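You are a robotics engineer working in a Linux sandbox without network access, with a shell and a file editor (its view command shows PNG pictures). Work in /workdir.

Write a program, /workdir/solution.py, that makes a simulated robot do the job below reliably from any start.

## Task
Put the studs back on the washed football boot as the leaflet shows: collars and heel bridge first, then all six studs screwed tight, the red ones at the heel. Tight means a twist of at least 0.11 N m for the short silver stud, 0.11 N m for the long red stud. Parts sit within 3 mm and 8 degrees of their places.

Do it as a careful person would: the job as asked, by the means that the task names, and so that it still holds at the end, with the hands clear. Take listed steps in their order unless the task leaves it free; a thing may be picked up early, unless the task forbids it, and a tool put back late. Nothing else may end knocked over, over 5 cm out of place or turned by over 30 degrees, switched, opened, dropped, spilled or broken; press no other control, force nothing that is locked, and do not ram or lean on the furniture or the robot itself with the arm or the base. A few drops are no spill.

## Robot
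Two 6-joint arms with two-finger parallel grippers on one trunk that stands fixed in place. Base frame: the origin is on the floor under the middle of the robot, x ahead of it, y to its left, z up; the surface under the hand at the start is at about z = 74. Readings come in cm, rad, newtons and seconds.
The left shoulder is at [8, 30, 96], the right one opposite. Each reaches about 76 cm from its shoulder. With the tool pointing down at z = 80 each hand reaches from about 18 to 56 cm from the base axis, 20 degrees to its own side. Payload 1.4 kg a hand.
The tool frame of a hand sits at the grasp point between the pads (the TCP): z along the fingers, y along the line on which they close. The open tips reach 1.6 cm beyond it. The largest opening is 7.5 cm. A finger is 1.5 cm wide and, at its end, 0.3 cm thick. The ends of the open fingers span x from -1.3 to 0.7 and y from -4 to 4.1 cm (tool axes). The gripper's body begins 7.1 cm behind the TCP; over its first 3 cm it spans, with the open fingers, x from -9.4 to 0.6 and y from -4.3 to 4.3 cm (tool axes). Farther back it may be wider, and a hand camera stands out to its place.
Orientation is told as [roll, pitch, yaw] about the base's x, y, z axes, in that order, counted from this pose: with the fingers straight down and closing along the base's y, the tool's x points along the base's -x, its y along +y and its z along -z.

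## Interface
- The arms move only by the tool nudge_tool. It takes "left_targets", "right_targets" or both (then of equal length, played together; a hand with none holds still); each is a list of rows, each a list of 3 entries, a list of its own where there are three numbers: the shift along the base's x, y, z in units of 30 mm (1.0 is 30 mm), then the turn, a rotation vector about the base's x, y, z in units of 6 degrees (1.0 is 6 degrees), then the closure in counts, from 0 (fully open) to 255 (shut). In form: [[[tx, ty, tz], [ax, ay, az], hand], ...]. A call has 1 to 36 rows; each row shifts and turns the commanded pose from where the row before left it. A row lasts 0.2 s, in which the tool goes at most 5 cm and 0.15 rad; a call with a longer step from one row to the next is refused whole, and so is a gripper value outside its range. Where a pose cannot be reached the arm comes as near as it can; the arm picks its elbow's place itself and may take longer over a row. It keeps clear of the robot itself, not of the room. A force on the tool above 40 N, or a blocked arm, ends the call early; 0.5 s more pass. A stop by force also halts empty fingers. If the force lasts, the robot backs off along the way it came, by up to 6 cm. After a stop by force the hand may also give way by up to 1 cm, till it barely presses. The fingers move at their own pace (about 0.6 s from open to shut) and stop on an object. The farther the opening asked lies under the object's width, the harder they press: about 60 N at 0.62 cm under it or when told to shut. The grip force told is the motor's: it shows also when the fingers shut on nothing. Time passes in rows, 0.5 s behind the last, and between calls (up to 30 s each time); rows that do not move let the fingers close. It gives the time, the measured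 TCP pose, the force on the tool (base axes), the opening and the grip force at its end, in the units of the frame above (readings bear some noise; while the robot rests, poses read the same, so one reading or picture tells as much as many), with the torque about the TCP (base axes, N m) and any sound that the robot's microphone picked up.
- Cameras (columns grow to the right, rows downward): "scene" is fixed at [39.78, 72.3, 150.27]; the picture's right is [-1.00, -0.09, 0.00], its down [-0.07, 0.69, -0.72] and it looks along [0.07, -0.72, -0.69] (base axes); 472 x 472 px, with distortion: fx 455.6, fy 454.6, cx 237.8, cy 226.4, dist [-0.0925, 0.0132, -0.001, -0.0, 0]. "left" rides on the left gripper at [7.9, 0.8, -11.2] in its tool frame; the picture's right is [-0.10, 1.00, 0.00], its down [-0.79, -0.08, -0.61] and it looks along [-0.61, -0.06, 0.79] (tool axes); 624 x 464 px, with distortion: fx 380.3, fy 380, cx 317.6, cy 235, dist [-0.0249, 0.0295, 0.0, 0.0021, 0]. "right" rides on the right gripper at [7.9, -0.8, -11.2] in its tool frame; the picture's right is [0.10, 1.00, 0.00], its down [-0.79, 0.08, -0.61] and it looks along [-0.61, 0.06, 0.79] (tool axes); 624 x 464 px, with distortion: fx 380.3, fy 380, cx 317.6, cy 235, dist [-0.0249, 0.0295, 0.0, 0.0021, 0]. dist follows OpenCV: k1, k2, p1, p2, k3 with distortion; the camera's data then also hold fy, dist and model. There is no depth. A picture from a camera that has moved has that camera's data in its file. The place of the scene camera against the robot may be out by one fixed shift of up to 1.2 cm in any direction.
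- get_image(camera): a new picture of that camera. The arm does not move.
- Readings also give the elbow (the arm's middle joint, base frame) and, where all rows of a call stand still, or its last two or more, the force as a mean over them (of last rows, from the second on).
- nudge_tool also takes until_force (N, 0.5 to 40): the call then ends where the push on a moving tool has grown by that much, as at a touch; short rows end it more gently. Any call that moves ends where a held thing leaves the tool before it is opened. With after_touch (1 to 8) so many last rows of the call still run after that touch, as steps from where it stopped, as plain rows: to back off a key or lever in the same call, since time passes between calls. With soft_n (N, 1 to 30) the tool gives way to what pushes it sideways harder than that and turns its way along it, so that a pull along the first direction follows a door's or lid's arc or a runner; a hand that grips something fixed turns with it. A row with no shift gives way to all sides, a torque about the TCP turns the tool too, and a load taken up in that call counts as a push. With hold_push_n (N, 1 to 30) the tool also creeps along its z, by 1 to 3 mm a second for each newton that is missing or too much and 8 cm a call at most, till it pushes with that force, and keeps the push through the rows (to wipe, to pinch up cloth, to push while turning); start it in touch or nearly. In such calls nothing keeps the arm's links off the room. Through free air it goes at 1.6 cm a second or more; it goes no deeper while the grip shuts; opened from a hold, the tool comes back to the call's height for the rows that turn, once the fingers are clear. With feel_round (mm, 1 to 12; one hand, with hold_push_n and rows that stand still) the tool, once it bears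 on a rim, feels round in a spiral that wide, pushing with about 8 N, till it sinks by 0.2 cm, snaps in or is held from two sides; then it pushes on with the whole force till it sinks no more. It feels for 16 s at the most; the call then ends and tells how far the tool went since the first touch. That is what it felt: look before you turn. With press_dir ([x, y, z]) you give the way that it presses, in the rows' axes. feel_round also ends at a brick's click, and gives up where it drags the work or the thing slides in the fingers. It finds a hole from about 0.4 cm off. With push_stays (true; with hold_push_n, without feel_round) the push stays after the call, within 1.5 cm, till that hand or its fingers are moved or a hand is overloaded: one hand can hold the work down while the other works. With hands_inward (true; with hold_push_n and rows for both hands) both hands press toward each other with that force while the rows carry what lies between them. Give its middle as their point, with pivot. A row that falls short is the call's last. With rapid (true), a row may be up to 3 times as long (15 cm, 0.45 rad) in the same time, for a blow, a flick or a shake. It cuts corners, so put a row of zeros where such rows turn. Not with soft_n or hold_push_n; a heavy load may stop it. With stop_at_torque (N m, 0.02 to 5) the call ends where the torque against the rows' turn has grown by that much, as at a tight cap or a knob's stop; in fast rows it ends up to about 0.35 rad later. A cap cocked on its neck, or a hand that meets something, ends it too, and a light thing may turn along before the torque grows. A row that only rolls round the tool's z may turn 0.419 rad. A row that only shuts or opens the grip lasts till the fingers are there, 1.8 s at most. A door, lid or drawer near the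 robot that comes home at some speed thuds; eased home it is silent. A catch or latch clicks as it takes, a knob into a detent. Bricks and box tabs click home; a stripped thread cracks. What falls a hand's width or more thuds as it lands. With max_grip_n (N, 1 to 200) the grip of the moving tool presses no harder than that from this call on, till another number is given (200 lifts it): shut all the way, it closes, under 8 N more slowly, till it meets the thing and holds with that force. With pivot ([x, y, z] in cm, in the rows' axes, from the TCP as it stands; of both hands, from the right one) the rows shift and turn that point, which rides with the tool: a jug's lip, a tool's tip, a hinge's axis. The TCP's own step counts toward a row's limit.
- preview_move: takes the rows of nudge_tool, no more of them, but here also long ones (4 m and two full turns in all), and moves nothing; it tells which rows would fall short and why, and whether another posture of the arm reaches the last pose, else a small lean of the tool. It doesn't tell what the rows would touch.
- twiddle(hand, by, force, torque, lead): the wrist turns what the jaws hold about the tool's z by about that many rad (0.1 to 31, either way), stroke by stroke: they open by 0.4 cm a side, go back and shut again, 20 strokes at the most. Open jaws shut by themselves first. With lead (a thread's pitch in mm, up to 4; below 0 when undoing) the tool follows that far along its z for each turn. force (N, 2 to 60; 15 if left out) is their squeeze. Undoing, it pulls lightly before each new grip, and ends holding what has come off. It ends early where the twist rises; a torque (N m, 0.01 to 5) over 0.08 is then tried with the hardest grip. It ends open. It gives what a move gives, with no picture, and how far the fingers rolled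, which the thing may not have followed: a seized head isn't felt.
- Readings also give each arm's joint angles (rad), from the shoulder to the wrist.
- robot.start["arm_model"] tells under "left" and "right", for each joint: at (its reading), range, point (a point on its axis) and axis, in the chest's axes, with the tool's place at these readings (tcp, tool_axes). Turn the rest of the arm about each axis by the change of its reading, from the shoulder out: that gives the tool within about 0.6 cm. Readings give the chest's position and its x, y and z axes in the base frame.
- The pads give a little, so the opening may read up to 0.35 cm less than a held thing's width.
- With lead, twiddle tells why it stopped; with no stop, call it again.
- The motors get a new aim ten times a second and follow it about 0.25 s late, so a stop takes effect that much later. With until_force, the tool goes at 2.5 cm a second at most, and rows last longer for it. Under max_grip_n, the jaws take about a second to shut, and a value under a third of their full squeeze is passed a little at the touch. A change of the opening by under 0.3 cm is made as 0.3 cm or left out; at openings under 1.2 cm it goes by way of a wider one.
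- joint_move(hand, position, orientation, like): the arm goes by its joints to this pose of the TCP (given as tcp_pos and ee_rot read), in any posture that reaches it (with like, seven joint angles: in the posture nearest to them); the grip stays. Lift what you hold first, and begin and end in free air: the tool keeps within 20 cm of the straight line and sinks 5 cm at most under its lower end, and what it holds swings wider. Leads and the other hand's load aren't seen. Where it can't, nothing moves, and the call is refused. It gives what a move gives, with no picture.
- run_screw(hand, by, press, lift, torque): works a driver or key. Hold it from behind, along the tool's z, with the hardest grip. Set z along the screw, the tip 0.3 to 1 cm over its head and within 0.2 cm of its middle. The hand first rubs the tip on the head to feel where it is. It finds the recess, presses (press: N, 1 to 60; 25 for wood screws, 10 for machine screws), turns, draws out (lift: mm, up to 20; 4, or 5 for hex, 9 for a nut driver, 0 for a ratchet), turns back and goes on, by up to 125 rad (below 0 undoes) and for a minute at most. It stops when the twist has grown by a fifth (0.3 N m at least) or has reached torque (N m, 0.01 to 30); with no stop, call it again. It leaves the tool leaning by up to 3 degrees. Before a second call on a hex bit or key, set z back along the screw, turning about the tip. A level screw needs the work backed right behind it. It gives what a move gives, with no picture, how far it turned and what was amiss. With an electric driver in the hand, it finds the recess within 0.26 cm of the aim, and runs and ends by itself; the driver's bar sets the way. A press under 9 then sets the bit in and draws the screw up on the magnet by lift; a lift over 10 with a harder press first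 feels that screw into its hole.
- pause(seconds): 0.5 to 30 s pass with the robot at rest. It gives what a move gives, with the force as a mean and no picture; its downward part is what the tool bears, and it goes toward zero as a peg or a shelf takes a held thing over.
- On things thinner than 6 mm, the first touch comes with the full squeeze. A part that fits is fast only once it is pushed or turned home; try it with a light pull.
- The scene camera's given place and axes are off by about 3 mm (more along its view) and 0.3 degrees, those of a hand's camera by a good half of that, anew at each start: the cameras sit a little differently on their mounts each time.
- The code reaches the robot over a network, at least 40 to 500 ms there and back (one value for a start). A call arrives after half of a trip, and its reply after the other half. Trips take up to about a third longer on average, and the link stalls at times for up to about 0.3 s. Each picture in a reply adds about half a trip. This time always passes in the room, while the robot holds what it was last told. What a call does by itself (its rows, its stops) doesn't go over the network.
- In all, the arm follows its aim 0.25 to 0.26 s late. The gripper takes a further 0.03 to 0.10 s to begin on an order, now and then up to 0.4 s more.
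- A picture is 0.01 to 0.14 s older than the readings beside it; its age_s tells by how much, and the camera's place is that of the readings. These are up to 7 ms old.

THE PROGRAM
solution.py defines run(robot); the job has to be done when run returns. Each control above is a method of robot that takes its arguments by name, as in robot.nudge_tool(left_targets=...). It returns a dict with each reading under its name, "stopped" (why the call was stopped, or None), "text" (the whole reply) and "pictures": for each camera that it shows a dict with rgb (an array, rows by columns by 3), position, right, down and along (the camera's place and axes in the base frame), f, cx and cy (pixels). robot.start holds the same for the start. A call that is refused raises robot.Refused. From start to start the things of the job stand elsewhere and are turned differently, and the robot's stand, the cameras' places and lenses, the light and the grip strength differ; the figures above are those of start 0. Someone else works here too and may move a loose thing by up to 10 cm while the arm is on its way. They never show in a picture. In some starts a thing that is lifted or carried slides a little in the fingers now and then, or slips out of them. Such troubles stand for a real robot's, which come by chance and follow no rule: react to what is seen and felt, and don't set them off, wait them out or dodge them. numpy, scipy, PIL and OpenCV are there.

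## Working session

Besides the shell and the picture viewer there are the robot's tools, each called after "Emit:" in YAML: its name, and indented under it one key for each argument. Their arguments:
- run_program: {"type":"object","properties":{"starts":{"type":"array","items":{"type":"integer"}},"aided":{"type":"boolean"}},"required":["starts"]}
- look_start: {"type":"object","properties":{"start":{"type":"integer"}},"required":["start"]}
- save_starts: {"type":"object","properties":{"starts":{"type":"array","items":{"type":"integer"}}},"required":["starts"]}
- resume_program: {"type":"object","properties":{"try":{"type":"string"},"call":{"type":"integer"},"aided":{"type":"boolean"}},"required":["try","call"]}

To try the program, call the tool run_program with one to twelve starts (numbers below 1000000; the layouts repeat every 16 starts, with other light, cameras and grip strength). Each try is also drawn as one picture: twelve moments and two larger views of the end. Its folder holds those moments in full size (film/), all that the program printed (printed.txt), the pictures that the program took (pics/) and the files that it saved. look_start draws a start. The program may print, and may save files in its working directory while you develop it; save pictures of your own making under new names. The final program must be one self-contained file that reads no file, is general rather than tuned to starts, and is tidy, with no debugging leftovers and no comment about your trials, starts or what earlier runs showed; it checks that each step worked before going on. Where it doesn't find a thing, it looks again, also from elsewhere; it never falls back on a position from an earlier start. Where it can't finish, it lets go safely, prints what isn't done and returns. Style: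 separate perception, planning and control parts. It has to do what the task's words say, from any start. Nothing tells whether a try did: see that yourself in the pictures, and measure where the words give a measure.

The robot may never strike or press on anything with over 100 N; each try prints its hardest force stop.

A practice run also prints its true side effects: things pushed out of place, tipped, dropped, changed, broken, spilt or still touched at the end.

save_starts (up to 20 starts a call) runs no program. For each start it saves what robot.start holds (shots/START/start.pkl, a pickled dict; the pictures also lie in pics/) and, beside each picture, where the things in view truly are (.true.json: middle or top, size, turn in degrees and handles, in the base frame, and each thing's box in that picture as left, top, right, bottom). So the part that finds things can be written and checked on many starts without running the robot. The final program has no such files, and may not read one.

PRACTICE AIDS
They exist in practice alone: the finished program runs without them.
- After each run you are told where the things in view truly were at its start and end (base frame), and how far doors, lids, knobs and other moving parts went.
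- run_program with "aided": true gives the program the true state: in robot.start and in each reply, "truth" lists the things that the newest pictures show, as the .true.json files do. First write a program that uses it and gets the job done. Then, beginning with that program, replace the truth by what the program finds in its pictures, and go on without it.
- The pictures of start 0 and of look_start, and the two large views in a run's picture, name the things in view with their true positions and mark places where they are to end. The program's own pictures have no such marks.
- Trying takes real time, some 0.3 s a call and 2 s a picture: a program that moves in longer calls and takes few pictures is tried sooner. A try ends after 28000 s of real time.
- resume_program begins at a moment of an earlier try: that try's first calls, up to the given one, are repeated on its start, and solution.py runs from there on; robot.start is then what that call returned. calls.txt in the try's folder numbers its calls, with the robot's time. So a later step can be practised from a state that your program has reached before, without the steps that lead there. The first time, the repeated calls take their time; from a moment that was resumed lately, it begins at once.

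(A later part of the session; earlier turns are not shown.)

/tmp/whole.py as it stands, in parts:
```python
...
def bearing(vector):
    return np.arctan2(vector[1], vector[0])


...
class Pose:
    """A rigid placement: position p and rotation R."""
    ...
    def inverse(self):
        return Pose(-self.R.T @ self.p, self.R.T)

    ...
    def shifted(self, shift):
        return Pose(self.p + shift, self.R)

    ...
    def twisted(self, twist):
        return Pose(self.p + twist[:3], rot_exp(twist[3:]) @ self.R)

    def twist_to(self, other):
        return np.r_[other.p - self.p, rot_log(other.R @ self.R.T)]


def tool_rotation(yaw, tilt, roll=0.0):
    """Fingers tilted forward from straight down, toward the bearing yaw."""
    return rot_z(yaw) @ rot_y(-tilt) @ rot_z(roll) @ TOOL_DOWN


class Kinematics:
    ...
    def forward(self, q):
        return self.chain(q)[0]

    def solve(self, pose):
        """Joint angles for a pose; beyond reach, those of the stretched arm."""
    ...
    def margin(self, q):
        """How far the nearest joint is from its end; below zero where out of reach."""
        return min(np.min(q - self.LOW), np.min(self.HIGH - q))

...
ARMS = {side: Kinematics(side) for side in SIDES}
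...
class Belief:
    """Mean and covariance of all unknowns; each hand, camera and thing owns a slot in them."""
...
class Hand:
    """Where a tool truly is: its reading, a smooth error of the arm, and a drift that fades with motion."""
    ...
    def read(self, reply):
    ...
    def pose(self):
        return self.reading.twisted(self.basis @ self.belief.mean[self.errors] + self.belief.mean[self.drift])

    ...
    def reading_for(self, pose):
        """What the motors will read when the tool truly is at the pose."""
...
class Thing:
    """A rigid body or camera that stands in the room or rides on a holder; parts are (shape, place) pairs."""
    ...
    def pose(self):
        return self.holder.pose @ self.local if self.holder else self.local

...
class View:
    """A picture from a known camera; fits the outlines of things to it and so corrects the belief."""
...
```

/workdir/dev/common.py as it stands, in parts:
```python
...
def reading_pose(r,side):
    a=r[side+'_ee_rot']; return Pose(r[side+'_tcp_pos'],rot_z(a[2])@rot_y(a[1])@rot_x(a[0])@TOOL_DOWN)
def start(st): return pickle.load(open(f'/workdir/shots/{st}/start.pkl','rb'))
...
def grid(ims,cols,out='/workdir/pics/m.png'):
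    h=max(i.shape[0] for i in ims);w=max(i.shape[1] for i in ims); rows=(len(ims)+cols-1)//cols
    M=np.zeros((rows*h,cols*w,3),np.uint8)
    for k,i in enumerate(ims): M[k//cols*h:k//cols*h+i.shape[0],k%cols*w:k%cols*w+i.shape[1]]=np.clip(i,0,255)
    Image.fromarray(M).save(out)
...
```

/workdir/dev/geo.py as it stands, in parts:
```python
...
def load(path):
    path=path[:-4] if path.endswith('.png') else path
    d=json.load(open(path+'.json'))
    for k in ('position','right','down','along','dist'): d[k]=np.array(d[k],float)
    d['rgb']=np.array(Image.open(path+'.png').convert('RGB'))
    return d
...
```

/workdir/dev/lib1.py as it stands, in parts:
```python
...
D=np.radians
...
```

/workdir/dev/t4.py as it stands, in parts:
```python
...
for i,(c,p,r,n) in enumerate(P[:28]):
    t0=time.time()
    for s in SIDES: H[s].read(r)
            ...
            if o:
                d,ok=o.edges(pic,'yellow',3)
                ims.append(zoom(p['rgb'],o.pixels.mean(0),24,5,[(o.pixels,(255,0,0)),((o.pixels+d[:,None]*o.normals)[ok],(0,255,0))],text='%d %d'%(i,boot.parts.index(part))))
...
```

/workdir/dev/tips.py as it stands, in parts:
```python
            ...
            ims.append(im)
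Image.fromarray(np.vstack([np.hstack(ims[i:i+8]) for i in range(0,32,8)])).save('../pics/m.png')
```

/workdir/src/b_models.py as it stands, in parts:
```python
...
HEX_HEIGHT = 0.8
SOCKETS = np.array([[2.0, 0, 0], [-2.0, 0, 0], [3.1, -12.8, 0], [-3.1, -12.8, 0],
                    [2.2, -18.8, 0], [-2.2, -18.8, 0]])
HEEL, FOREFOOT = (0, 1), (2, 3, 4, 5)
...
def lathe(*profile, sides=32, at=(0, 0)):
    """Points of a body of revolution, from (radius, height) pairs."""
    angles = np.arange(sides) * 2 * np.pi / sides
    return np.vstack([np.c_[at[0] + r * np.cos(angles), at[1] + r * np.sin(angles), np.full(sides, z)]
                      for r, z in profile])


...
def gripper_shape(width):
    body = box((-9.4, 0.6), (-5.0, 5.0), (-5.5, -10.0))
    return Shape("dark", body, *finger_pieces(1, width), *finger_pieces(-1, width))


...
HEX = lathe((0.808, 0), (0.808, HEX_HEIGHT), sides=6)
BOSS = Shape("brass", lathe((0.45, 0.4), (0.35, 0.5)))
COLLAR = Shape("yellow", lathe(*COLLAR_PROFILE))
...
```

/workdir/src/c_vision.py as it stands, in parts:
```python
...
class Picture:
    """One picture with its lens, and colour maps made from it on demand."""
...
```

```bash
cd /workdir/src; python - <<'E'
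s=open('b_models.py').read()
s=s.replace('''[3.1, -12.8, 0], [-3.1, -12.8, 0],
                    [2.2, -18.8, 0], [-2.2, -18.8, 0]])''','''[2.9, -12.8, 0], [-3.3, -12.8, 0],
                    [2.5, -18.8, 0], [-1.9, -18.8, 0]])''')
s=s.replace('lathe((0.45, 0.4), (0.35, 0.5))','lathe((0.46, 0.4), (0.36, 0.5))')
open('b_models.py','w').write(s)
E
cd ../dev; sed -i "s/o.edges(pic,'yellow',3)/o.edges(pic,'brass',2)/; s/^    t0=time.time()/    t0=time.time()\n    if i==13: continue/" t4.py; python t4.py
```

```text
0 right [1. 1. 1. 1. 1. 1.] jump [-0.31 -0.11  0.43] boot [49.88 11.37 89.84] 0.23 drift [ 0. -0.  0.] 0.11
1 right [1.   1.   0.95 0.87 1.   0.92] jump [-0.1  -0.03  0.03] boot [50.05 11.5  89.86] 0.11 drift [-0.01 -0.    0.01] 0.10
2 right [0.92 0.93 0.89 1.   1.  ] jump [0.14 0.   0.01] boot [50.11 11.54 89.81] 0.17 drift [-0.    0.    0.01] 0.08
3 right [0.92 0.89 1.   1.  ] jump [-0.04 -0.21  0.22] boot [49.99 11.93 89.81] -0.18 drift [-0.01 -0.    0.02] 0.06
4 right [1.  0.9] jump [ 0.02 -0.   -0.08] boot [49.93 11.99 89.79] -0.27 drift [ 0.02  0.   -0.01] 0.04
5 right [1.   0.86 0.89 1.   1.   0.85] jump [-0.02 -0.13  0.08] boot [50.   12.06 89.7 ] -0.31 drift [-0.06  0.06  0.01] 0.09
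6 right [0.9  1.   0.91 1.   1.  ] jump [-0.    0.05 -0.06] boot [50.   12.01 89.71] -0.28 drift [ 0.    0.03 -0.  ] 0.08
7 right [0.94 0.94 1.   1.  ] jump [-0.09  0.07 -0.09] boot [49.97 12.01 89.68] -0.25 drift [ 0.   -0.02 -0.09] 0.07
8 right [1.   0.97 0.89 1.   1.   1.  ] jump [ 0.05 -0.1   0.08] boot [49.88 11.95 89.75] -0.28 drift [-0.04  0.05  0.01] 0.10
9 right [1.  0.9 1.  1.  1. ] jump [-0.1   0.09  0.07] boot [49.88 11.92 89.87] -0.26 drift [-0.04 -0.05 -0.  ] 0.08
10 right [1.   1.   0.94] jump [0.07 0.03 0.09] boot [49.83 11.9  89.9 ] -0.28 drift [0.02 0.   0.09] 0.06
11 right [1. 1. 1. 1.] jump [ 0.03 -0.01  0.  ] boot [49.85 11.91 89.91] -0.23 drift [ 0.01 -0.    0.03] 0.07
12 right [1. 1.] jump [ 0.04 -0.11  0.07] boot [49.84 11.89 89.9 ] -0.13 drift [-0.01  0.05  0.04] 0.05
14 left [1. 1. 1. 1. 1.] jump [-1.28 -0.33  0.26] boot [49.83 11.82 89.86] -0.12 drift [0. 0. 0.] 0.09
15 left [1.   0.94 0.94 0.93] jump [-0.22 -0.03 -0.25] boot [49.38 12.27 89.79] 0.33 drift [ 0.02  0.   -0.03] 0.07
16 left [1.   1.   0.93 0.95 0.9 ] jump [-0.02 -0.07  0.02] boot [49.4  12.22 89.81] 0.3 drift [ 0.01 -0.    0.  ] 0.09
17 left [1. 1. 1. 1.] jump [ 0.11  0.06 -0.04] boot [49.38 12.25 89.81] 0.33 drift [-0.   -0.03  0.  ] 0.07
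18 left [1.   0.88 0.94 0.94 1.  ] jump [ 0.11 -0.15 -0.02] boot [49.37 12.25 89.84] 0.33 drift [0.09 0.06 0.  ] 0.08
19 left [1.   0.91 1.   1.   1.  ] jump [-0.13  0.23  0.09] boot [49.34 12.27 89.92] 0.36 drift [-0.01 -0.08  0.01] 0.09
20 left [1.   0.88 0.93 0.92] jump [ 0.05 -0.11  0.04] boot [49.34 12.27 89.93] 0.36 drift [ 0.05 -0.    0.04] 0.07
21 left [1.   1.   0.89 1.   0.92] jump [-0.07 -0.11  0.  ] boot [49.36 12.24 89.88] 0.35 drift [0.03 0.09 0.  ] 0.08
22 left [0.85 0.89 0.94 1.  ] jump [ 0.11 -0.    0.02] boot [49.39 12.2  89.82] 0.32 drift [0.04 0.05 0.03] 0.07
23 left [1. 1. 1. 1. 1.] jump [-0.   -0.03  0.03] boot [49.37 12.22 89.81] 0.35 drift [0.01 0.04 0.03] 0.08
24 left [1. 1. 1. 1.] jump [ 0.02  0.13 -0.11] boot [49.43 12.2  89.9 ] 0.26 drift [-0.02 -0.05 -0.03] 0.06
25 left [1. 1. 1.] jump [-0.02 -0.2  -0.01] boot [49.35 12.18 89.91] 0.39 drift [ 0.04  0.06 -0.01] 0.06
26 left [1.   1.   0.95] jump [0.13 0.01 0.11] boot [49.37 12.14 89.9 ] 0.38 drift [0.03 0.   0.1 ] 0.06
27 left [1.   1.   1.   0.93 1.   1.  ] jump [-0.06  0.11  0.04] boot [49.39 12.16 89.9 ] 0.33 drift [-0.06 -0.03  0.05] 0.09
```

```bash
cd /workdir; ls runs/005_start2 runs/005_start2/pics | head -30; cat runs/005_start2/pics/$(ls runs/005_start2/pics | grep json | head -3 | tail -1) | head -c 700; echo; head -12 runs/005_start2/calls.txt | cut -c1-200; cd dev; python - <<'E'
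from common import *
log=pickle.load(open('/workdir/runs/006_start9/log.pkl','rb'))
for n,kw,r in log:
    if n=='get_image':
        print({k:v for k,v in r.items() if k!='pictures'},{k:v for k,v in list(r['pictures'].values())[0].items() if k!='rgb'}); break
for n,kw,r in log[-8:]:
    if r: print(n,{k:v for k,v in r.items() if k not in('pictures',)})
E
```

```text
runs/005_start2:
calls.txt
film
film.png
log.pkl
pics
printed.txt
solution.py

runs/005_start2/pics:
000_left.json
000_left.png
000_right.json
000_right.png
000_scene.json
000_scene.png
007_right.json
007_right.png
009_right.json
009_right.png
012_right.json
012_right.png
014_right.json
014_right.png
017_right.json
017_right.png
019_right.json
019_right.png
022_right.json
022_right.png
{"position": [10.87, -6.58, 181.84], "right": [0.1629, -0.9866, 0.0], "down": [-0.931, -0.1537, -0.3311], "along": [0.3267, 0.0539, -0.9436], "f": 554.6, "cx": 237.8, "cy": 226.4, "fy": 553.3, "dist": [-0.0925, 0.0132, -0.001, -0.0, 0], "model": "radial", "age_s": 0.051}
1 1.7 s nudge_tool
2 3.0 s nudge_tool
3 4.9 s nudge_tool
4 6.1 s nudge_tool
5 9.0 s nudge_tool
6 9.3 s get_image
7 10.8 s nudge_tool
8 11.1 s get_image
9 12.7 s nudge_tool
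10 13.0 s get_image
11 15.0 s nudge_tool
12 15.3 s get_image
{'stopped': None, 'text': 'taken', 'taken': ''} {'position': array([34.67, 21.22, 93.06]), 'right': array([ 1.  , -0.06,  0.06]), 'down': array([-0.07, -0.3 ,  0.95]), 'along': array([-0.04, -0.95, -0.3 ]), 'f': 380.3, 'cx': 317.6, 'cy': 235.0, 'fy': 380.0, 'dist': array([-0.02,  0.03,  0.  ,  0.  ,  0.  ]), 'model': 'radial', 'age_s': 0.018}
nudge_tool {'stopped': None, 'text': "time_s: 56.1\nleft_tcp_pos: [33.18, 16.4, 97.0]\nleft_ee_rot: [0.003, -0.512, -1.22]\nleft_force: [-0.2, -0.1, 0.0]\nleft_mean force: [-0.6, 0.13, -0.1]\nleft_torque: [0.01, -0.03, -0.05]\nleft_gripper_width: 7.5\nleft_grip_force: 0.1\nleft_joint angles: [0.356, -0.089, 0.0, 1.967, 0.911, 1.192, -0.794]\nleft_elbow: [5.71, 30.11, 122.29]\nright_tcp_pos: [34.05, -9.94, 75.57]\nright_ee_rot: [0.005, -0.722, 0.518]\nright_force: [-13.8, -9.2, 27.1]\nright_mean force: [-12.89, -9.38, 28.04]\nright_torque: [-0.03, 0.24, 0.05]\nright_gripper_width: 0.0\nright_grip_force: 41.6\nright_joint angles: [0.648, 0.424, 0.0, 2.587, -0.588, 1.649, 0.096]\nright_elbow: [16.29, -22.2, 120.06]\nright joints allow a turn about the tool's z of: [1.92, -2.269]\nchest position: [-0.07, 0.01, 96.01]\nchest axes: [[1.0, 0.0, 0.0006], [0.0, 1.0, 0.0001], [-0.0006, -0.0001, 1.0]]", 'time_s': 56.1, 'left_tcp_pos': [33.18, 16.4, 97.0], 'left_ee_rot': [0.003, -0.512, -1.22], 'left_force': [-0.2, -0.1, 0.0], 'left_mean force': [-0.6, 0.13, -0.1], 'left_torque': [0.01, -0.03, -0.05], 'left_gripper_width': 7.5, 'left_grip_force': 0.1, 'left_joint angles': [0.356, -0.089, 0.0, 1.967, 0.911, 1.192, -0.794], 'left_elbow': [5.71, 30.11, 122.29], 'right_tcp_pos': [34.05, -9.94, 75.57], 'right_ee_rot': [0.005, -0.722, 0.518], 'right_force': [-13.8, -9.2, 27.1], 'right_mean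 force': [-12.89, -9.38, 28.04], 'right_torque': [-0.03, 0.24, 0.05], 'right_gripper_width': 0.0, 'right_grip_force': 41.6, 'right_joint angles': [0.648, 0.424, 0.0, 2.587, -0.588, 1.649, 0.096], 'right_elbow': [16.29, -22.2, 120.06], "right joints allow a turn about the tool's z of": [1.92, -2.269], 'chest position': [-0.07, 0.01, 96.01], 'chest axes': [[1.0, 0.0, 0.0006], [0.0, 1.0, 0.0001], [-0.0006, -0.0001, 1.0]]}
nudge_tool {'stopped': None, 'text': "time_s: 57.1\nleft_tcp_pos: [33.18, 16.4, 97.0]\nleft_ee_rot: [0.003, -0.512, -1.22]\nleft_force: [-0.2, 0.4, -0.1]\nleft_torque: [-0.03, -0.04, -0.05]\nleft_gripper_width: 7.5\nleft_grip_force: 0.0\nleft_joint angles: [0.356, -0.089, 0.0, 1.967, 0.911, 1.192, -0.794]\nleft_elbow: [5.71, 30.11, 122.29]\nright_tcp_pos: [33.78, -10.19, 76.69]\nright_ee_rot: [0.0, -0.69, 0.523]\nright_force: [0.8, 0.3, -2.7]\nright_torque: [0.06, -0.01, 0.04]\nright_gripper_width: 0.0\nright_grip_force: 40.9\nright_joint angles: [0.646, 0.358, 0.0, 2.571, -0.471, 1.649, 0.096]\nright_elbow: [15.0, -23.19, 120.7]\nright joints allow a turn about the tool's z of: [1.92, -2.269]\nchest position: [-0.02, 0.02, 96.01]\nchest axes: [[1.0, 0.0, 0.0], [0.0, 1.0, 0.0], [0.0, 0.0, 1.0]]", 'time_s': 57.1, 'left_tcp_pos': [33.18, 16.4, 97.0], 'left_ee_rot': [0.003, -0.512, -1.22], 'left_force': [-0.2, 0.4, -0.1], 'left_torque': [-0.03, -0.04, -0.05], 'left_gripper_width': 7.5, 'left_grip_force': 0.0, 'left_joint angles': [0.356, -0.089, 0.0, 1.967, 0.911, 1.192, -0.794], 'left_elbow': [5.71, 30.11, 122.29], 'right_tcp_pos': [33.78, -10.19, 76.69], 'right_ee_rot': [0.0, -0.69, 0.523], 'right_force': [0.8, 0.3, -2.7], 'right_torque': [0.06, -0.01, 0.04], 'right_gripper_width': 0.0, 'right_grip_force': 40.9, 'right_joint angles': [0.646, 0.358, 0.0, 2.571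, -0.471, 1.649, 0.096], 'right_elbow': [15.0, -23.19, 120.7], "right joints allow a turn about the tool's z of": [1.92, -2.269], 'chest position': [-0.02, 0.02, 96.01], 'chest axes': [[1.0, 0.0, 0.0], [0.0, 1.0, 0.0], [0.0, 0.0, 1.0]]}
nudge_tool {'stopped': None, 'text': "time_s: 60.6\nleft_tcp_pos: [33.19, 16.4, 97.0]\nleft_ee_rot: [0.003, -0.512, -1.22]\nleft_force: [-1.3, -0.2, -0.1]\nleft_mean force: [-0.3, 0.36, -0.2]\nleft_torque: [-0.02, -0.06, -0.03]\nleft_gripper_width: 7.5\nleft_grip_force: 0.1\nleft_joint angles: [0.356, -0.089, 0.0, 1.967, 0.911, 1.192, -0.794]\nleft_elbow: [5.71, 30.11, 122.29]\nright_tcp_pos: [33.97, -9.95, 75.64]\nright_ee_rot: [0.002, -0.705, 0.524]\nright_force: [-5.8, -3.9, 13.3]\nright_mean force: [-3.36, -2.43, 7.67]\nright_torque: [-0.06, 0.18, 0.03]\nright_gripper_width: 0.0\nright_grip_force: 41.6\nright_joint angles: [0.648, 0.415, 0.0, 2.576, -0.55, 1.651, 0.096]\nright_elbow: [16.1, -22.39, 120.19]\nright joints allow a turn about the tool's z of: [1.92, -2.269]\nchest position: [-0.04, 0.02, 96.01]\nchest axes: [[1.0, 0.0, 0.0003], [0.0, 1.0, 0.0], [-0.0003, 0.0, 1.0]]", 'time_s': 60.6, 'left_tcp_pos': [33.19, 16.4, 97.0], 'left_ee_rot': [0.003, -0.512, -1.22], 'left_force': [-1.3, -0.2, -0.1], 'left_mean force': [-0.3, 0.36, -0.2], 'left_torque': [-0.02, -0.06, -0.03], 'left_gripper_width': 7.5, 'left_grip_force': 0.1, 'left_joint angles': [0.356, -0.089, 0.0, 1.967, 0.911, 1.192, -0.794], 'left_elbow': [5.71, 30.11, 122.29], 'right_tcp_pos': [33.97, -9.95, 75.64], 'right_ee_rot': [0.002, -0.705, 0.524], 'right_force': [-5.8, -3.9, 13.3], 'right_mean force': [-3.36, -2.43, 7.67], 'right_torque': [-0.06, 0.18, 0.03], 'right_gripper_width': 0.0, 'right_grip_force': 41.6, 'right_joint angles': [0.648, 0.415, 0.0, 2.576, -0.55,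 1.651, 0.096], 'right_elbow': [16.1, -22.39, 120.19], "right joints allow a turn about the tool's z of": [1.92, -2.269], 'chest position': [-0.04, 0.02, 96.01], 'chest axes': [[1.0, 0.0, 0.0003], [0.0, 1.0, 0.0], [-0.0003, 0.0, 1.0]]}
pause {'stopped': None, 'text': 'time_s: 62.2\nleft_tcp_pos: [33.19, 16.4, 97.0]\nleft_ee_rot: [0.003, -0.512, -1.22]\nleft_force: [-1.3, 0.2, -0.5]\nleft_mean force: [-0.13, 0.3, -0.17]\nleft_torque: [0.01, 0.0, -0.03]\nleft_gripper_width: 7.5\nleft_grip_force: 0.0\nleft_joint angles: [0.356, -0.089, 0.0, 1.967, 0.911, 1.192, -0.794]\nleft_elbow: [5.71, 30.11, 122.29]\nright_tcp_pos: [33.99, -9.98, 75.64]\nright_ee_rot: [0.002, -0.705, 0.522]\nright_force: [-5.3, -3.9, 13.7]\nright_mean force: [-5.51, -4.14, 12.99]\nright_torque: [-0.05, 0.15, 0.01]\nright_gripper_width: 0.0\nright_grip_force: 41.6\nright_joint angles: [0.648, 0.415, 0.0, 2.576, -0.55, 1.651, 0.096]\nright_elbow: [16.1, -22.39, 120.19]\nchest position: [-0.04, 0.02, 96.01]\nchest axes: [[1.0, 0.0, 0.0003], [0.0, 1.0, 0.0], [-0.0003, 0.0, 1.0]]', 'time_s': 62.2, 'left_tcp_pos': [33.19, 16.4, 97.0], 'left_ee_rot': [0.003, -0.512, -1.22], 'left_force': [-1.3, 0.2, -0.5], 'left_mean force': [-0.13, 0.3, -0.17], 'left_torque': [0.01, 0.0, -0.03], 'left_gripper_width': 7.5, 'left_grip_force': 0.0, 'left_joint angles': [0.356, -0.089, 0.0, 1.967, 0.911, 1.192, -0.794], 'left_elbow': [5.71, 30.11, 122.29], 'right_tcp_pos': [33.99, -9.98, 75.64], 'right_ee_rot': [0.002, -0.705, 0.522], 'right_force': [-5.3, -3.9, 13.7], 'right_mean force': [-5.51, -4.14, 12.99], 'right_torque': [-0.05, 0.15, 0.01], 'right_gripper_width': 0.0, 'right_grip_force': 41.6, 'right_joint angles': [0.648, 0.415, 0.0, 2.576, -0.55, 1.651, 0.096], 'right_elbow': [16.1, -22.39, 120.19], 'chest position': [-0.04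, 0.02, 96.01], 'chest axes': [[1.0, 0.0, 0.0003], [0.0, 1.0, 0.0], [-0.0003, 0.0, 1.0]]}
nudge_tool {'stopped': None, 'text': "time_s: 63.0\nleft_tcp_pos: [33.18, 16.38, 97.0]\nleft_ee_rot: [0.003, -0.512, -1.22]\nleft_force: [0.0, 0.6, -0.9]\nleft_torque: [-0.01, 0.0, -0.02]\nleft_gripper_width: 7.5\nleft_grip_force: 0.0\nleft_joint angles: [0.358, -0.089, 0.0, 1.967, 0.911, 1.192, -0.794]\nleft_elbow: [5.71, 30.11, 122.29]\nright_tcp_pos: [33.81, -10.04, 77.6]\nright_ee_rot: [-0.002, -0.689, 0.525]\nright_force: [2.3, 2.2, -3.2]\nright_torque: [0.1, -0.11, 0.07]\nright_gripper_width: 0.0\nright_grip_force: 41.8\nright_joint angles: [0.649, 0.319, 0.0, 2.562, -0.426, 1.651, 0.096]\nright_elbow: [14.19, -23.8, 121.11]\nright joints allow a turn about the tool's z of: [1.92, -2.269]\nchest position: [-0.02, 0.02, 96.01]\nchest axes: [[1.0, 0.0, 0.0], [0.0, 1.0, 0.0], [0.0, 0.0, 1.0]]", 'time_s': 63.0, 'left_tcp_pos': [33.18, 16.38, 97.0], 'left_ee_rot': [0.003, -0.512, -1.22], 'left_force': [0.0, 0.6, -0.9], 'left_torque': [-0.01, 0.0, -0.02], 'left_gripper_width': 7.5, 'left_grip_force': 0.0, 'left_joint angles': [0.358, -0.089, 0.0, 1.967, 0.911, 1.192, -0.794], 'left_elbow': [5.71, 30.11, 122.29], 'right_tcp_pos': [33.81, -10.04, 77.6], 'right_ee_rot': [-0.002, -0.689, 0.525], 'right_force': [2.3, 2.2, -3.2], 'right_torque': [0.1, -0.11, 0.07], 'right_gripper_width': 0.0, 'right_grip_force': 41.8, 'right_joint angles': [0.649, 0.319, 0.0, 2.562, -0.426, 1.651, 0.096], 'right_elbow': [14.19, -23.8, 121.11], "right joints allow a turn about the tool's z of": [1.92, -2.269], 'chest position': [-0.02, 0.02, 96.01], 'chest axes': [[1.0, 0.0, 0.0], [0.0, 1.0, 0.0], [0.0, 0.0, 1.0]]}
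```

```bash
cd /workdir/src; cat > h_arm.py <<'E'

# =============================================================================
# Control: one arm
# =============================================================================

def closure_for(width):
    return int(round(np.clip(255 * (1 - width / 7.5), 0, 255)))


def straight_path(start, end, step=2.5):
    twist = start.twist_to(end)
    count = max(1, int(np.ceil(max(np.linalg.norm(twist[:3]) / step, np.linalg.norm(twist[3:]) / 0.12))))
    return [start.twisted(twist * k / count) for k in range(1, count + 1)]


def joint_path(model, q_start, q_end, step=3.5):
    poses = [model.forward(q_start + (q_end - q_start) * k / 12) for k in range(13)]
    twists = np.array([a.twist_to(b) for a, b in zip(poses, poses[1:])])
    count = int(12 * max(np.linalg.norm(twists[:, :3], axis=1).max() / step,
                         np.linalg.norm(twists[:, 3:], axis=1).max() / 0.125)) + 1
    return [model.forward(q_start + (q_end - q_start) * k / count) for k in range(1, count + 1)]


class Arm:
    """Moves one tool to true poses; aim is the pose that the motors were last told."""

    def __init__(self, rig, side):
        self.rig, self.side, self.model = rig, side, ARMS[side]
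        self.hand = Hand(rig.belief, side)
        self.hand.read(rig.robot.start)
        self.aim, self.closure = self.hand.reading, closure_for(self.hand.width)
        mount = self.hand.reading.inverse() @ Picture(rig.robot.start["pictures"][side]).told
        self.camera = Thing(rig.belief, mount, [0.2] * 3 + [0.002] * 3, holder=self.hand)
        self.gripper = Thing(rig.belief, Pose(), np.zeros(6), holder=self.hand)

    def send(self, aims, closure=None, **options):
        """Play aims as rows; tells whether all of them ran."""
        self.closure = self.closure if closure is None else closure
        for first in range(0, len(aims), 36):
            rows = []
            for aim in aims[first:first + 36]:
                step = self.aim.twist_to(aim)
                rows.append([list(step[:3] / 3), list(step[3:] / (6 * DEG)), self.closure])
                self.aim = aim
            reply = self.rig.robot.nudge_tool(**{self.side + "_targets": rows}, **options)
            self.rig.absorb(reply)
            if reply["stopped"] or "out of reach" in reply["text"]:
                self.aim = self.hand.reading
                return False
        return True

    def look(self):
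        picture = Picture(self.rig.robot.get_image(camera=self.side)["pictures"][self.side])
        self.gripper.parts = [(gripper_shape(self.hand.width), Pose())]
        return View(picture, self.camera, [self.gripper])


class Rig:
    def __init__(self, robot):
        self.robot, self.belief = robot, Belief()
        self.arms = {side: Arm(self, side) for side in SIDES}

    def absorb(self, reply):
        for arm in self.arms.values():
            arm.hand.read(reply)
E
cd ../dev; cat > harness.py <<'E'

# ---- development harness (not part of the final program) ----
import pickle as _pickle, traceback as _tb, sys as _sys, os as _os, time as _time
np.set_printoptions(precision=2, suppress=True, linewidth=200)
class Log:
    def __init__(s, robot):
        s.robot=robot; s.start=robot.start; s.Refused=robot.Refused; s.n=0; s.last=robot.start
        s.log=[('start',{},s.strip(robot.start))]
    def strip(s,r):
        r=dict(r); r['pictures']={c:{k:v for k,v in p.items() if k!='rgb'} for c,p in (r.get('pictures') or {}).items()}; return r
    def __getattr__(s,name):
        f=getattr(s.robot,name)
        def call(**kw):
            r=f(**kw); s.log.append((name,kw,s.strip(r))); s.n+=1
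            if 'left_tcp_pos' in r: s.last=r
            return r
        return call
    def note(s,name,**kw): s.log.append((name,kw,None))
    def save(s): _pickle.dump(s.log,open('log.pkl','wb'))
def show(arm,tag=''):
    h=arm.hand; r=arm.rig.robot; e=arm.aim.twist_to(h.reading)
    print(r.n,tag,arm.side[0],'p',h.pose.p,'lag',e[:3],np.degrees(e[3:]),'F',h.force,'T',h.torque,'w',h.width,h.grip_force,r.last['stopped'] or '')
def goj(arm,pose,closure=None,**kw):
    q=arm.model.solve(arm.hand.reading_for(pose))
    assert arm.model.margin(q)>0,('unreachable',pose.p,q)
    return arm.send(joint_path(arm.model,arm.model.solve(arm.aim),q),closure,**kw)
def gol(arm,pose,closure=None,step=2.5,**kw):
    return arm.send(straight_path(arm.aim,arm.hand.reading_for(pose),step),closure,**kw)
def azim(arm,p): return bearing(np.array(p)-arm.model.base)
def run(robot):
    robot=Log(robot)
    try: main(robot)
    except Exception: _tb.print_exc(file=_sys.stdout)
    finally: robot.save()
E
cat > build.sh <<'E'
#!/bin/bash
cd /workdir; cat src/[a-y]_*.py dev/harness.py "dev/$1" > solution.py; python -c "import ast;ast.parse(open('/workdir/solution.py').read())"
E
chmod +x build.sh
cat > x1.py <<'E'
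def main(robot):
    rig=Rig(robot); L,R=rig.arms['left'],rig.arms['right']
    boot=Thing(rig.belief,Pose([49.9,11.5,89.9]),[1,1,.3,0,0,.03],[(BOSS,Pose(p)) for p in SOCKETS])
    gol(L,L.hand.pose.shifted([0,0,9])); goj(L,Pose([42,25,101],tool_rotation(-10*DEG,20*DEG)),170)
    def at(p,yaw,tilt):
        goj(L,Pose(p,tool_rotation(azim(L,p)+yaw*DEG,tilt*DEG))); v=L.look(); print(np.round(list(v.fit(boot).values()),2)); show(L)
    at([48,4,99],0,25); at([50.5,2,96],30,40); at([50.5,2,96],-30,40); at([52.5,-1,94.5],0,35)
    rng=np.random.default_rng(1); home=L.aim; off=np.zeros(3)
    for k in range(44):
        off=np.clip(off+rng.normal(size=3)*rng.choice([.05,.15,.4]),-.7,.7)
        L.send([home.shifted(off)]); robot.note('aim',p=L.aim.p,R=L.aim.R)
        v=L.look(); a=L.hand.pose.p-boot.pose.p; v.fit(boot); print('jump',L.hand.pose.p-boot.pose.p-a); show(L)
    q0=L.model.solve(home)
    for j in range(6):
        for d in list(range(0,9))+list(range(8,-9,-1))+list(range(-8,1)):
            q=q0.copy(); q[j]+=d*(.002 if j<3 else .003)
            L.send([L.model.forward(q)]); robot.note('aim2',p=L.aim.p,R=L.aim.R,j=j)
E
./build.sh x1.py
```

```text
(no output)
```

Emit:
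run_program:
  starts: [2]
  aided: true

```text
start 2: the program ran to its end; ended at 315 s after 308 calls; force stops 0; side effects: none; picture: runs/007_start2/film.png
truly, at the start (base frame, cm): yellow stud collar middle [38.8, 19.6, 74.5], turned -72.0 degrees; yellow stud collar middle [53.8, 29.1, 74.5], turned 114.0 degrees; yellow stud collar middle [43.4, 12.7, 74.5], turned 93.0 degrees; yellow stud collar middle [43.8, 31.0, 74.5], turned 57.0 degrees; white heel bridge middle [75.6, 27.8, 74.5], turned 127.0 degrees; short silver stud middle [39.5, -23.7, 76.0], turned -68.0 degrees; short silver stud middle [41.3, -27.9, 76.0], turned -51.0 degrees; short silver stud middle [43.7, -22.0, 76.0], turned -34.0 degrees; short silver stud middle [45.4, -26.2, 76.0], turned -17.0 degrees; long red stud middle [47.9, -20.3, 76.3], turned 0.0 degrees; long red stud middle [49.6, -24.6, 76.3], turned 17.0 degrees; stud block middle [44.6, -24.1, 75.0], turned -68.0 degrees; leaflet middle [72.0, -2.7, 87.3], turned -86.0 degrees
truly, at the end (base frame, cm): yellow stud collar middle [38.8, 19.6, 74.5], turned -72.0 degrees; yellow stud collar middle [53.8, 29.1, 74.5], turned 114.0 degrees; yellow stud collar middle [43.4, 12.7, 74.5], turned 93.0 degrees; white heel bridge middle [75.6, 27.8, 74.5], turned 127.0 degrees; short silver stud middle [39.5, -23.7, 76.0], turned -68.0 degrees; short silver stud middle [41.3, -27.9, 76.0], turned -51.0 degrees; short silver stud middle [43.7, -22.0, 76.0], turned -34.0 degrees; short silver stud middle [45.4, -26.2, 76.0], turned -17.0 degrees; long red stud middle [47.9, -20.3, 76.3], turned 0.0 degrees; long red stud middle [49.6, -24.6, 76.3], turned 17.0 degrees; stud block middle [44.6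, -24.1, 75.0], turned -68.0 degrees; leaflet middle [72.0, -2.7, 87.3], turned -86.0 degrees
06  0.01] w 2.48 0.0 
jump [ 0.06  0.11 -0.09]
66  l p [52.07  0.   93.43] lag [ 0.01  0.02 -0.34] [ 0.18  0.14 -0.04] F [ 4.6 -3.2  0.5] T [ 0.05  0.03 -0.02] w 2.48 0.1 
jump [0.01 0.   0.  ]
68  l p [51.91  0.1  93.36] lag [-0.04 -0.01 -0.31] [ 0.24  0.24 -0.1 ] F [ 2.6 -2.7  0. ] T [0.02 0.02 0.  ] w 2.48 0.1 
jump [-0.01 -0.04  0.03]
70  l p [51.85  0.15 93.61] lag [-0.1  -0.06 -0.58] [ 0.27  0.29 -0.1 ] F [-0.8  1.  -1.9] T [-0.01 -0.01 -0.02] w 2.48 0.1 
jump [-0.   -0.04  0.  ]
72  l p [51.88  0.2  93.63] lag [-0.08  0.02 -0.49] [ 0.27  0.29 -0.1 ] F [ 0.5 -1.2 -0.6] T [ 0.   -0.01  0.02] w 2.48 0.0 
jump [ 0.03  0.07 -0.01]
74  l p [51.88  0.18 93.63] lag [-0.11 -0.07 -0.49] [ 0.27  0.29 -0.15] F [ 0.7 -0.7 -0.1] T [ 0.01 -0.02  0.  ] w 2.48 0.0 
jump [-0.   -0.05  0.  ]
76  l p [51.9   0.27 93.67] lag [-0.08 -0.01 -0.46] [ 0.27  0.29 -0.1 ] F [ 1.   0.7 -0.5] T [-0.01  0.02  0.03] w 2.48 0.0 
jump [-0.02 -0.08 -0.04]
78  l p [51.94  0.38 93.63] lag [ 0.    0.04 -0.29] [0.18 0.14 0.02] F [ 9.2 -6.5  1.1] T [0.05 0.07 0.04] w 2.48 0.1 
jump [ 0.05 -0.03  0.1 ]
80  l p [52.    0.4  93.62] lag [-0.06  0.03 -0.22] [0.18 0.14 0.02] F [ 1.5 -0.2  0.4] T [0.02 0.06 0.01] w 2.48 0.1 
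jump [ 0.01  0.02 -0.01]
82  l p [52.03  0.37 93.64] lag [-0.14 -0.03 -0.15] [0.12 0.04 0.02] F [ 1.5 -0.9  0.5] T [0.   0.   0.01] w 2.48 0.0 
jump [ 0.02  0.03 -0.03]
84  l p [51.99  0.4  93.58] lag [-0.01 -0.03 -0.19] [ 0.18  0.14 -0.1 ] F [ 2.4 -1.3  0.7] T [0.02 0.08 0.05] w 2.48 0.0 
jump [0. 0. 0.]
86  l p [51.99  0.41 93.57] lag [-0.01 -0.03 -0.2 ] [ 0.18  0.14 -0.1 ] F [ 1.7 -1.1  0.8] T [-0.02  0.04  0.  ] w 2.48 0.2 
jump [ 0. -0. -0.]
88  l p [51.99  0.41 93.57] lag [-0.05 -0.01 -0.2 ] [ 0.18  0.14 -0.1 ] F [ 1.8 -0.8 -0.5] T [0.03 0.02 0.01] w 2.48 0.0 
jump [0. 0. 0.]
90  l p [51.99  0.41 93.57] lag [-0.01 -0.01 -0.21] [ 0.18  0.14 -0.1 ] F [ 2.2 -1.7  0.9] T [ 0.    0.02 -0.01] w 2.48 0.1 
jump [-0.  0.  0.]
92  l p [51.99  0.41 93.57] lag [-0.01 -0.03 -0.21] [ 0.18  0.14 -0.1 ] F [ 1.7 -1.6  0.8] T [0.01 0.02 0.  ] w 2.48 0.1 
jump [-0.  0. -0.]
94  l p [51.99  0.41 93.57] lag [-0.08  0.03 -0.21] [ 0.18  0.14 -0.1 ] F [ 2.  -2.2 -0.2] T [ 0.02  0.01 -0.01] w 2.48 0.0 
jump [ 0.   -0.02  0.02]
96  l p [52.01  0.43 93.59] lag [-0.12  0.02 -0.21] [0.18 0.14 0.02] F [-1.6  0.8 -1.1] T [-0.01  0.   -0.01] w 2.48 0.0 
jump [ 0.06  0.1  -0.02]
98  l p [51.99  0.41 93.6 ] lag [-0.1   0.01 -0.19] [ 0.12  0.04 -0.15] F [ 2.4 -1.1  1.1] T [-0.02  0.03 -0.04] w 2.48 0.0
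```

```bash
cd /workdir/dev; cat > t7.py <<'E'
from common import *
import matplotlib; matplotlib.use('Agg'); import matplotlib.pyplot as plt
log=pickle.load(open('/workdir/runs/007_start2/log.pkl','rb'))
M=ARMS['left']; D={j:[] for j in range(6)}; last=None; A=[]
for n,kw,r in log:
    if r and 'left_tcp_pos' in r: last=r
    if n=='aim2': D[kw['j']].append((M.solve(Pose(kw['p'],kw['R'])),M.solve(reading_pose(last,'left')),np.array(last['left_joint angles'])[[0,1,3,4,5,6]]))
    if n=='aim': A.append((M.solve(Pose(kw['p'],kw['R'])),M.solve(reading_pose(last,'left'))))
fig,ax=plt.subplots(3,6,figsize=(20,11)); A=np.array(A)
for j in range(6):
    d=np.array(D[j]); q0=d[0,0]
    ax[0,j].plot((d[:,0,j]-q0[j])*1e3,(d[:,1,j]-q0[j])*1e3,'.-'); ax[0,j].grid()
    ax[1,j].plot((d[:,1]-d[:,0])*1e3,'.-'); ax[1,j].grid()
    ax[2,j].plot((A[:,0,j]-q0[j])*1e3,'.-');ax[2,j].plot((A[:,1,j]-q0[j])*1e3,'.-'); ax[2,j].grid()
plt.tight_layout(); plt.savefig('../pics/m.png',dpi=80)
E
python t7.py
```

```text
Traceback (most recent call last):
  File "/workdir/dev/t7.py", line 2, in <module>
    import matplotlib; matplotlib.use('Agg'); import matplotlib.pyplot as plt
    ^^^^^^^^^^^^^^^^^
ModuleNotFoundError: No module named 'matplotlib'
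```

View /workdir/pics/m.png

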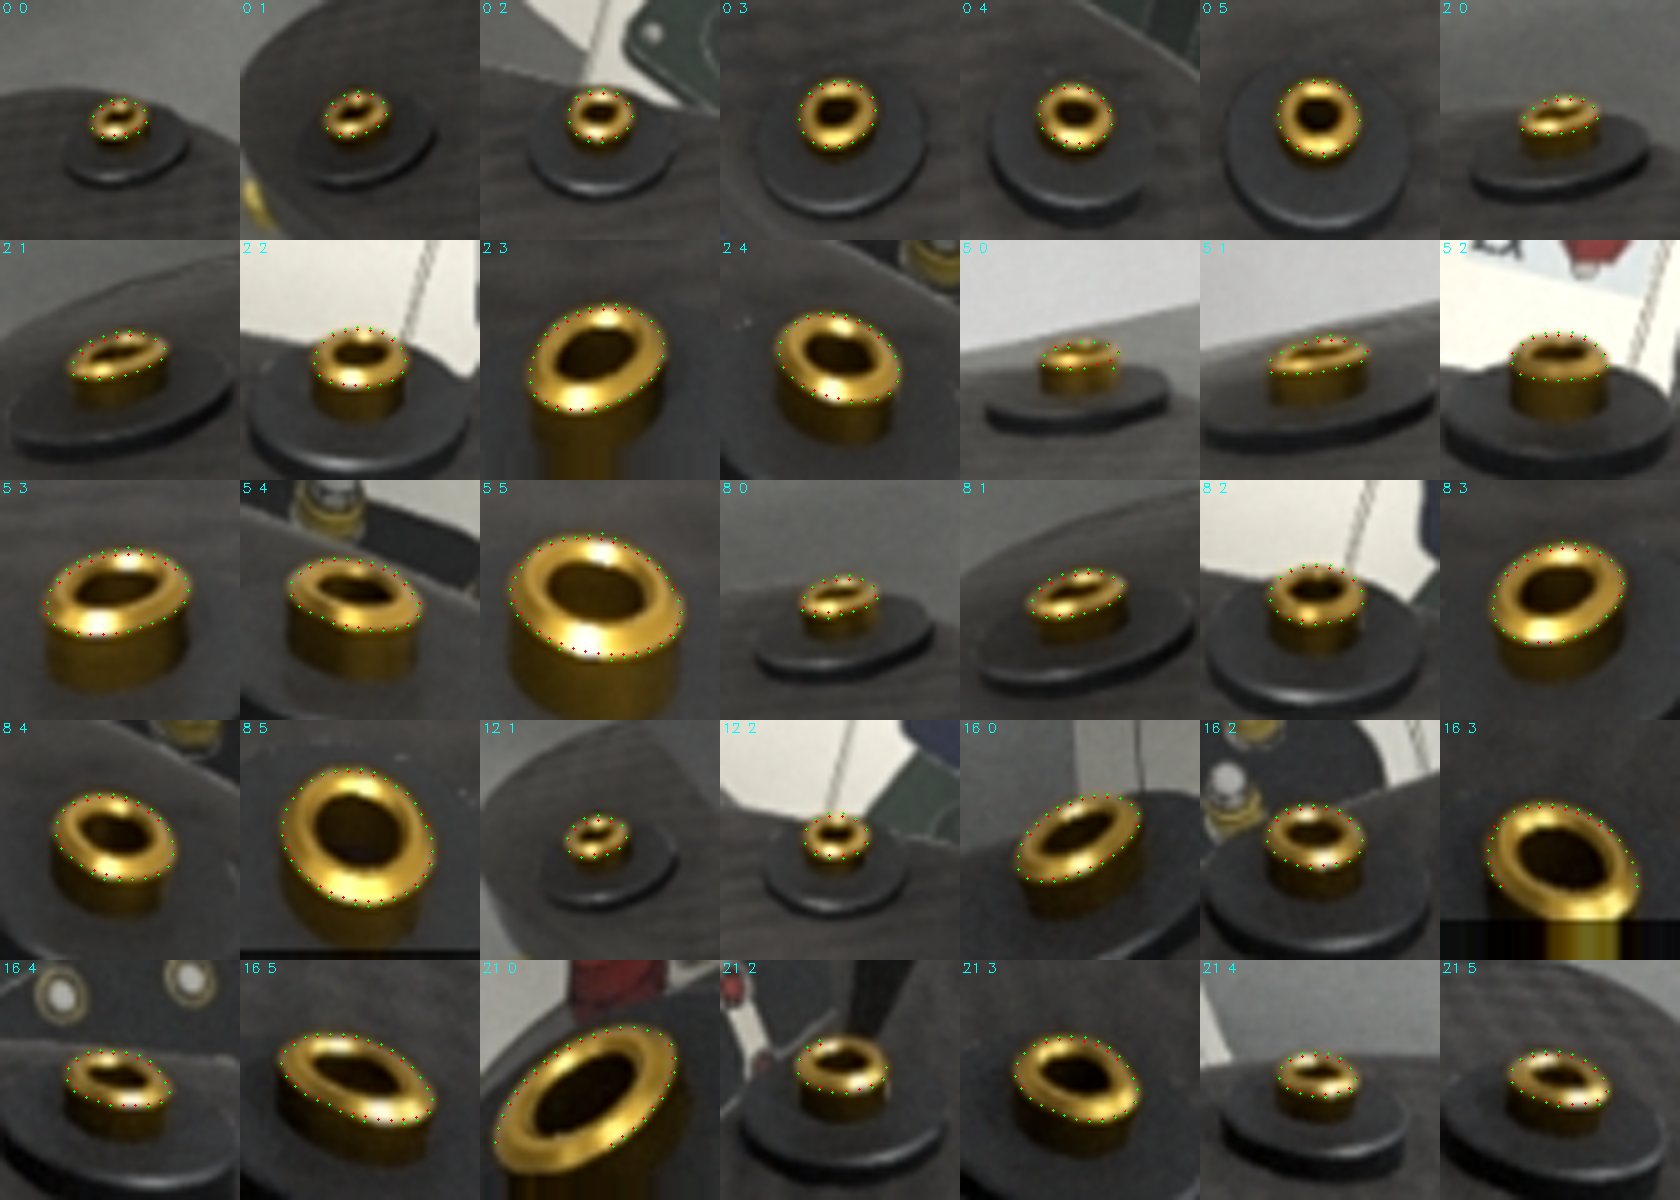

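```bash
cd /workdir/dev; cat >> common.py <<'E'
def plot(series,w=300,h=260,title=''):
    im=np.full((h,w,3),255,np.uint8); S=[(np.arange(len(s[0])),s[0]) if len(s)==1 else s for s in series]
    X=np.concatenate([s[0] for s in S]);Y=np.concatenate([s[1] for s in S]); x0,x1,y0,y1=X.min(),X.max()+1e-9,Y.min(),Y.max()+1e-9
    f=lambda x,y:(int(35+(x-x0)/(x1-x0)*(w-45)),int(h-20-(y-y0)/(y1-y0)*(h-40)))
    for v in np.linspace(y0,y1,5): cv2.line(im,f(x0,v),f(x1,v),(220,220,220)); cv2.putText(im,'%.3g'%v,(0,f(x0,v)[1]),0,.33,(0,0,0))
    for v in np.linspace(x0,x1,5): cv2.line(im,f(v,y0),f(v,y1),(220,220,220)); cv2.putText(im,'%.3g'%v,(f(v,y0)[0]-10,h-5),0,.33,(0,0,0))
    for (x,y),c in zip(S,[(220,0,0),(0,150,0),(0,0,255),(200,150,0),(180,0,200),(0,170,200)]*3):
        p=np.array([f(a,b) for a,b in zip(x,y)]); cv2.polylines(im,[p],False,c,1,cv2.LINE_AA)
        for u in p: cv2.circle(im,tuple(u),2,c,-1)
    cv2.putText(im,title,(40,12),0,.4,(0,0,0)); return im
def loadlog(run):
    d=glob.glob(f'/workdir/runs/{run}*')[0]; return d,pickle.load(open(d+'/log.pkl','rb'))
def runpics(run):
    d,log=loadlog(run); files=sorted(glob.glob(d+'/pics/*.png'),key=lambda f:int(os.path.basename(f).split('_')[0])); files=[f for f in files if not os.path.basename(f).startswith('000')]
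    out=[];n=-1;k=0
    for name,kw,r in log:
        if r is not None: n+=1
        if r and 'left_tcp_pos' in r: last=r
        if name=='get_image':
            out.append((kw['camera'],dict(r['pictures'][kw['camera']],file=files[k]),last,n)); k+=1
    return out
def withrgb(p): return dict(p,rgb=np.array(Image.open(p['file']).convert('RGB')))
E
python - <<'E'
s=open('t7.py').read()
s=s.replace("import matplotlib; matplotlib.use('Agg'); import matplotlib.pyplot as plt\n","")
s=s[:s.index('fig,ax')]+'''A=np.array(A); r1=[];r2=[];r3=[]
for j in range(6):
    d=np.array(D[j]); q0=d[0,0]
    r1.append(plot([((d[:,0,j]-q0[j])*1e3,(d[:,1,j]-q0[j])*1e3)],title='joint %d'%j))
    r2.append(plot([(v,) for v in ((d[:,1]-d[:,0])*1e3).T]))
    r3.append(plot([((A[:,0,j]-q0[j])*1e3,),((A[:,1,j]-q0[j])*1e3,)]))
grid(r1+r2+r3,6)
'''
open('t7.py','w').write(s)
E
python t7.py
```

```text
(no output)
```

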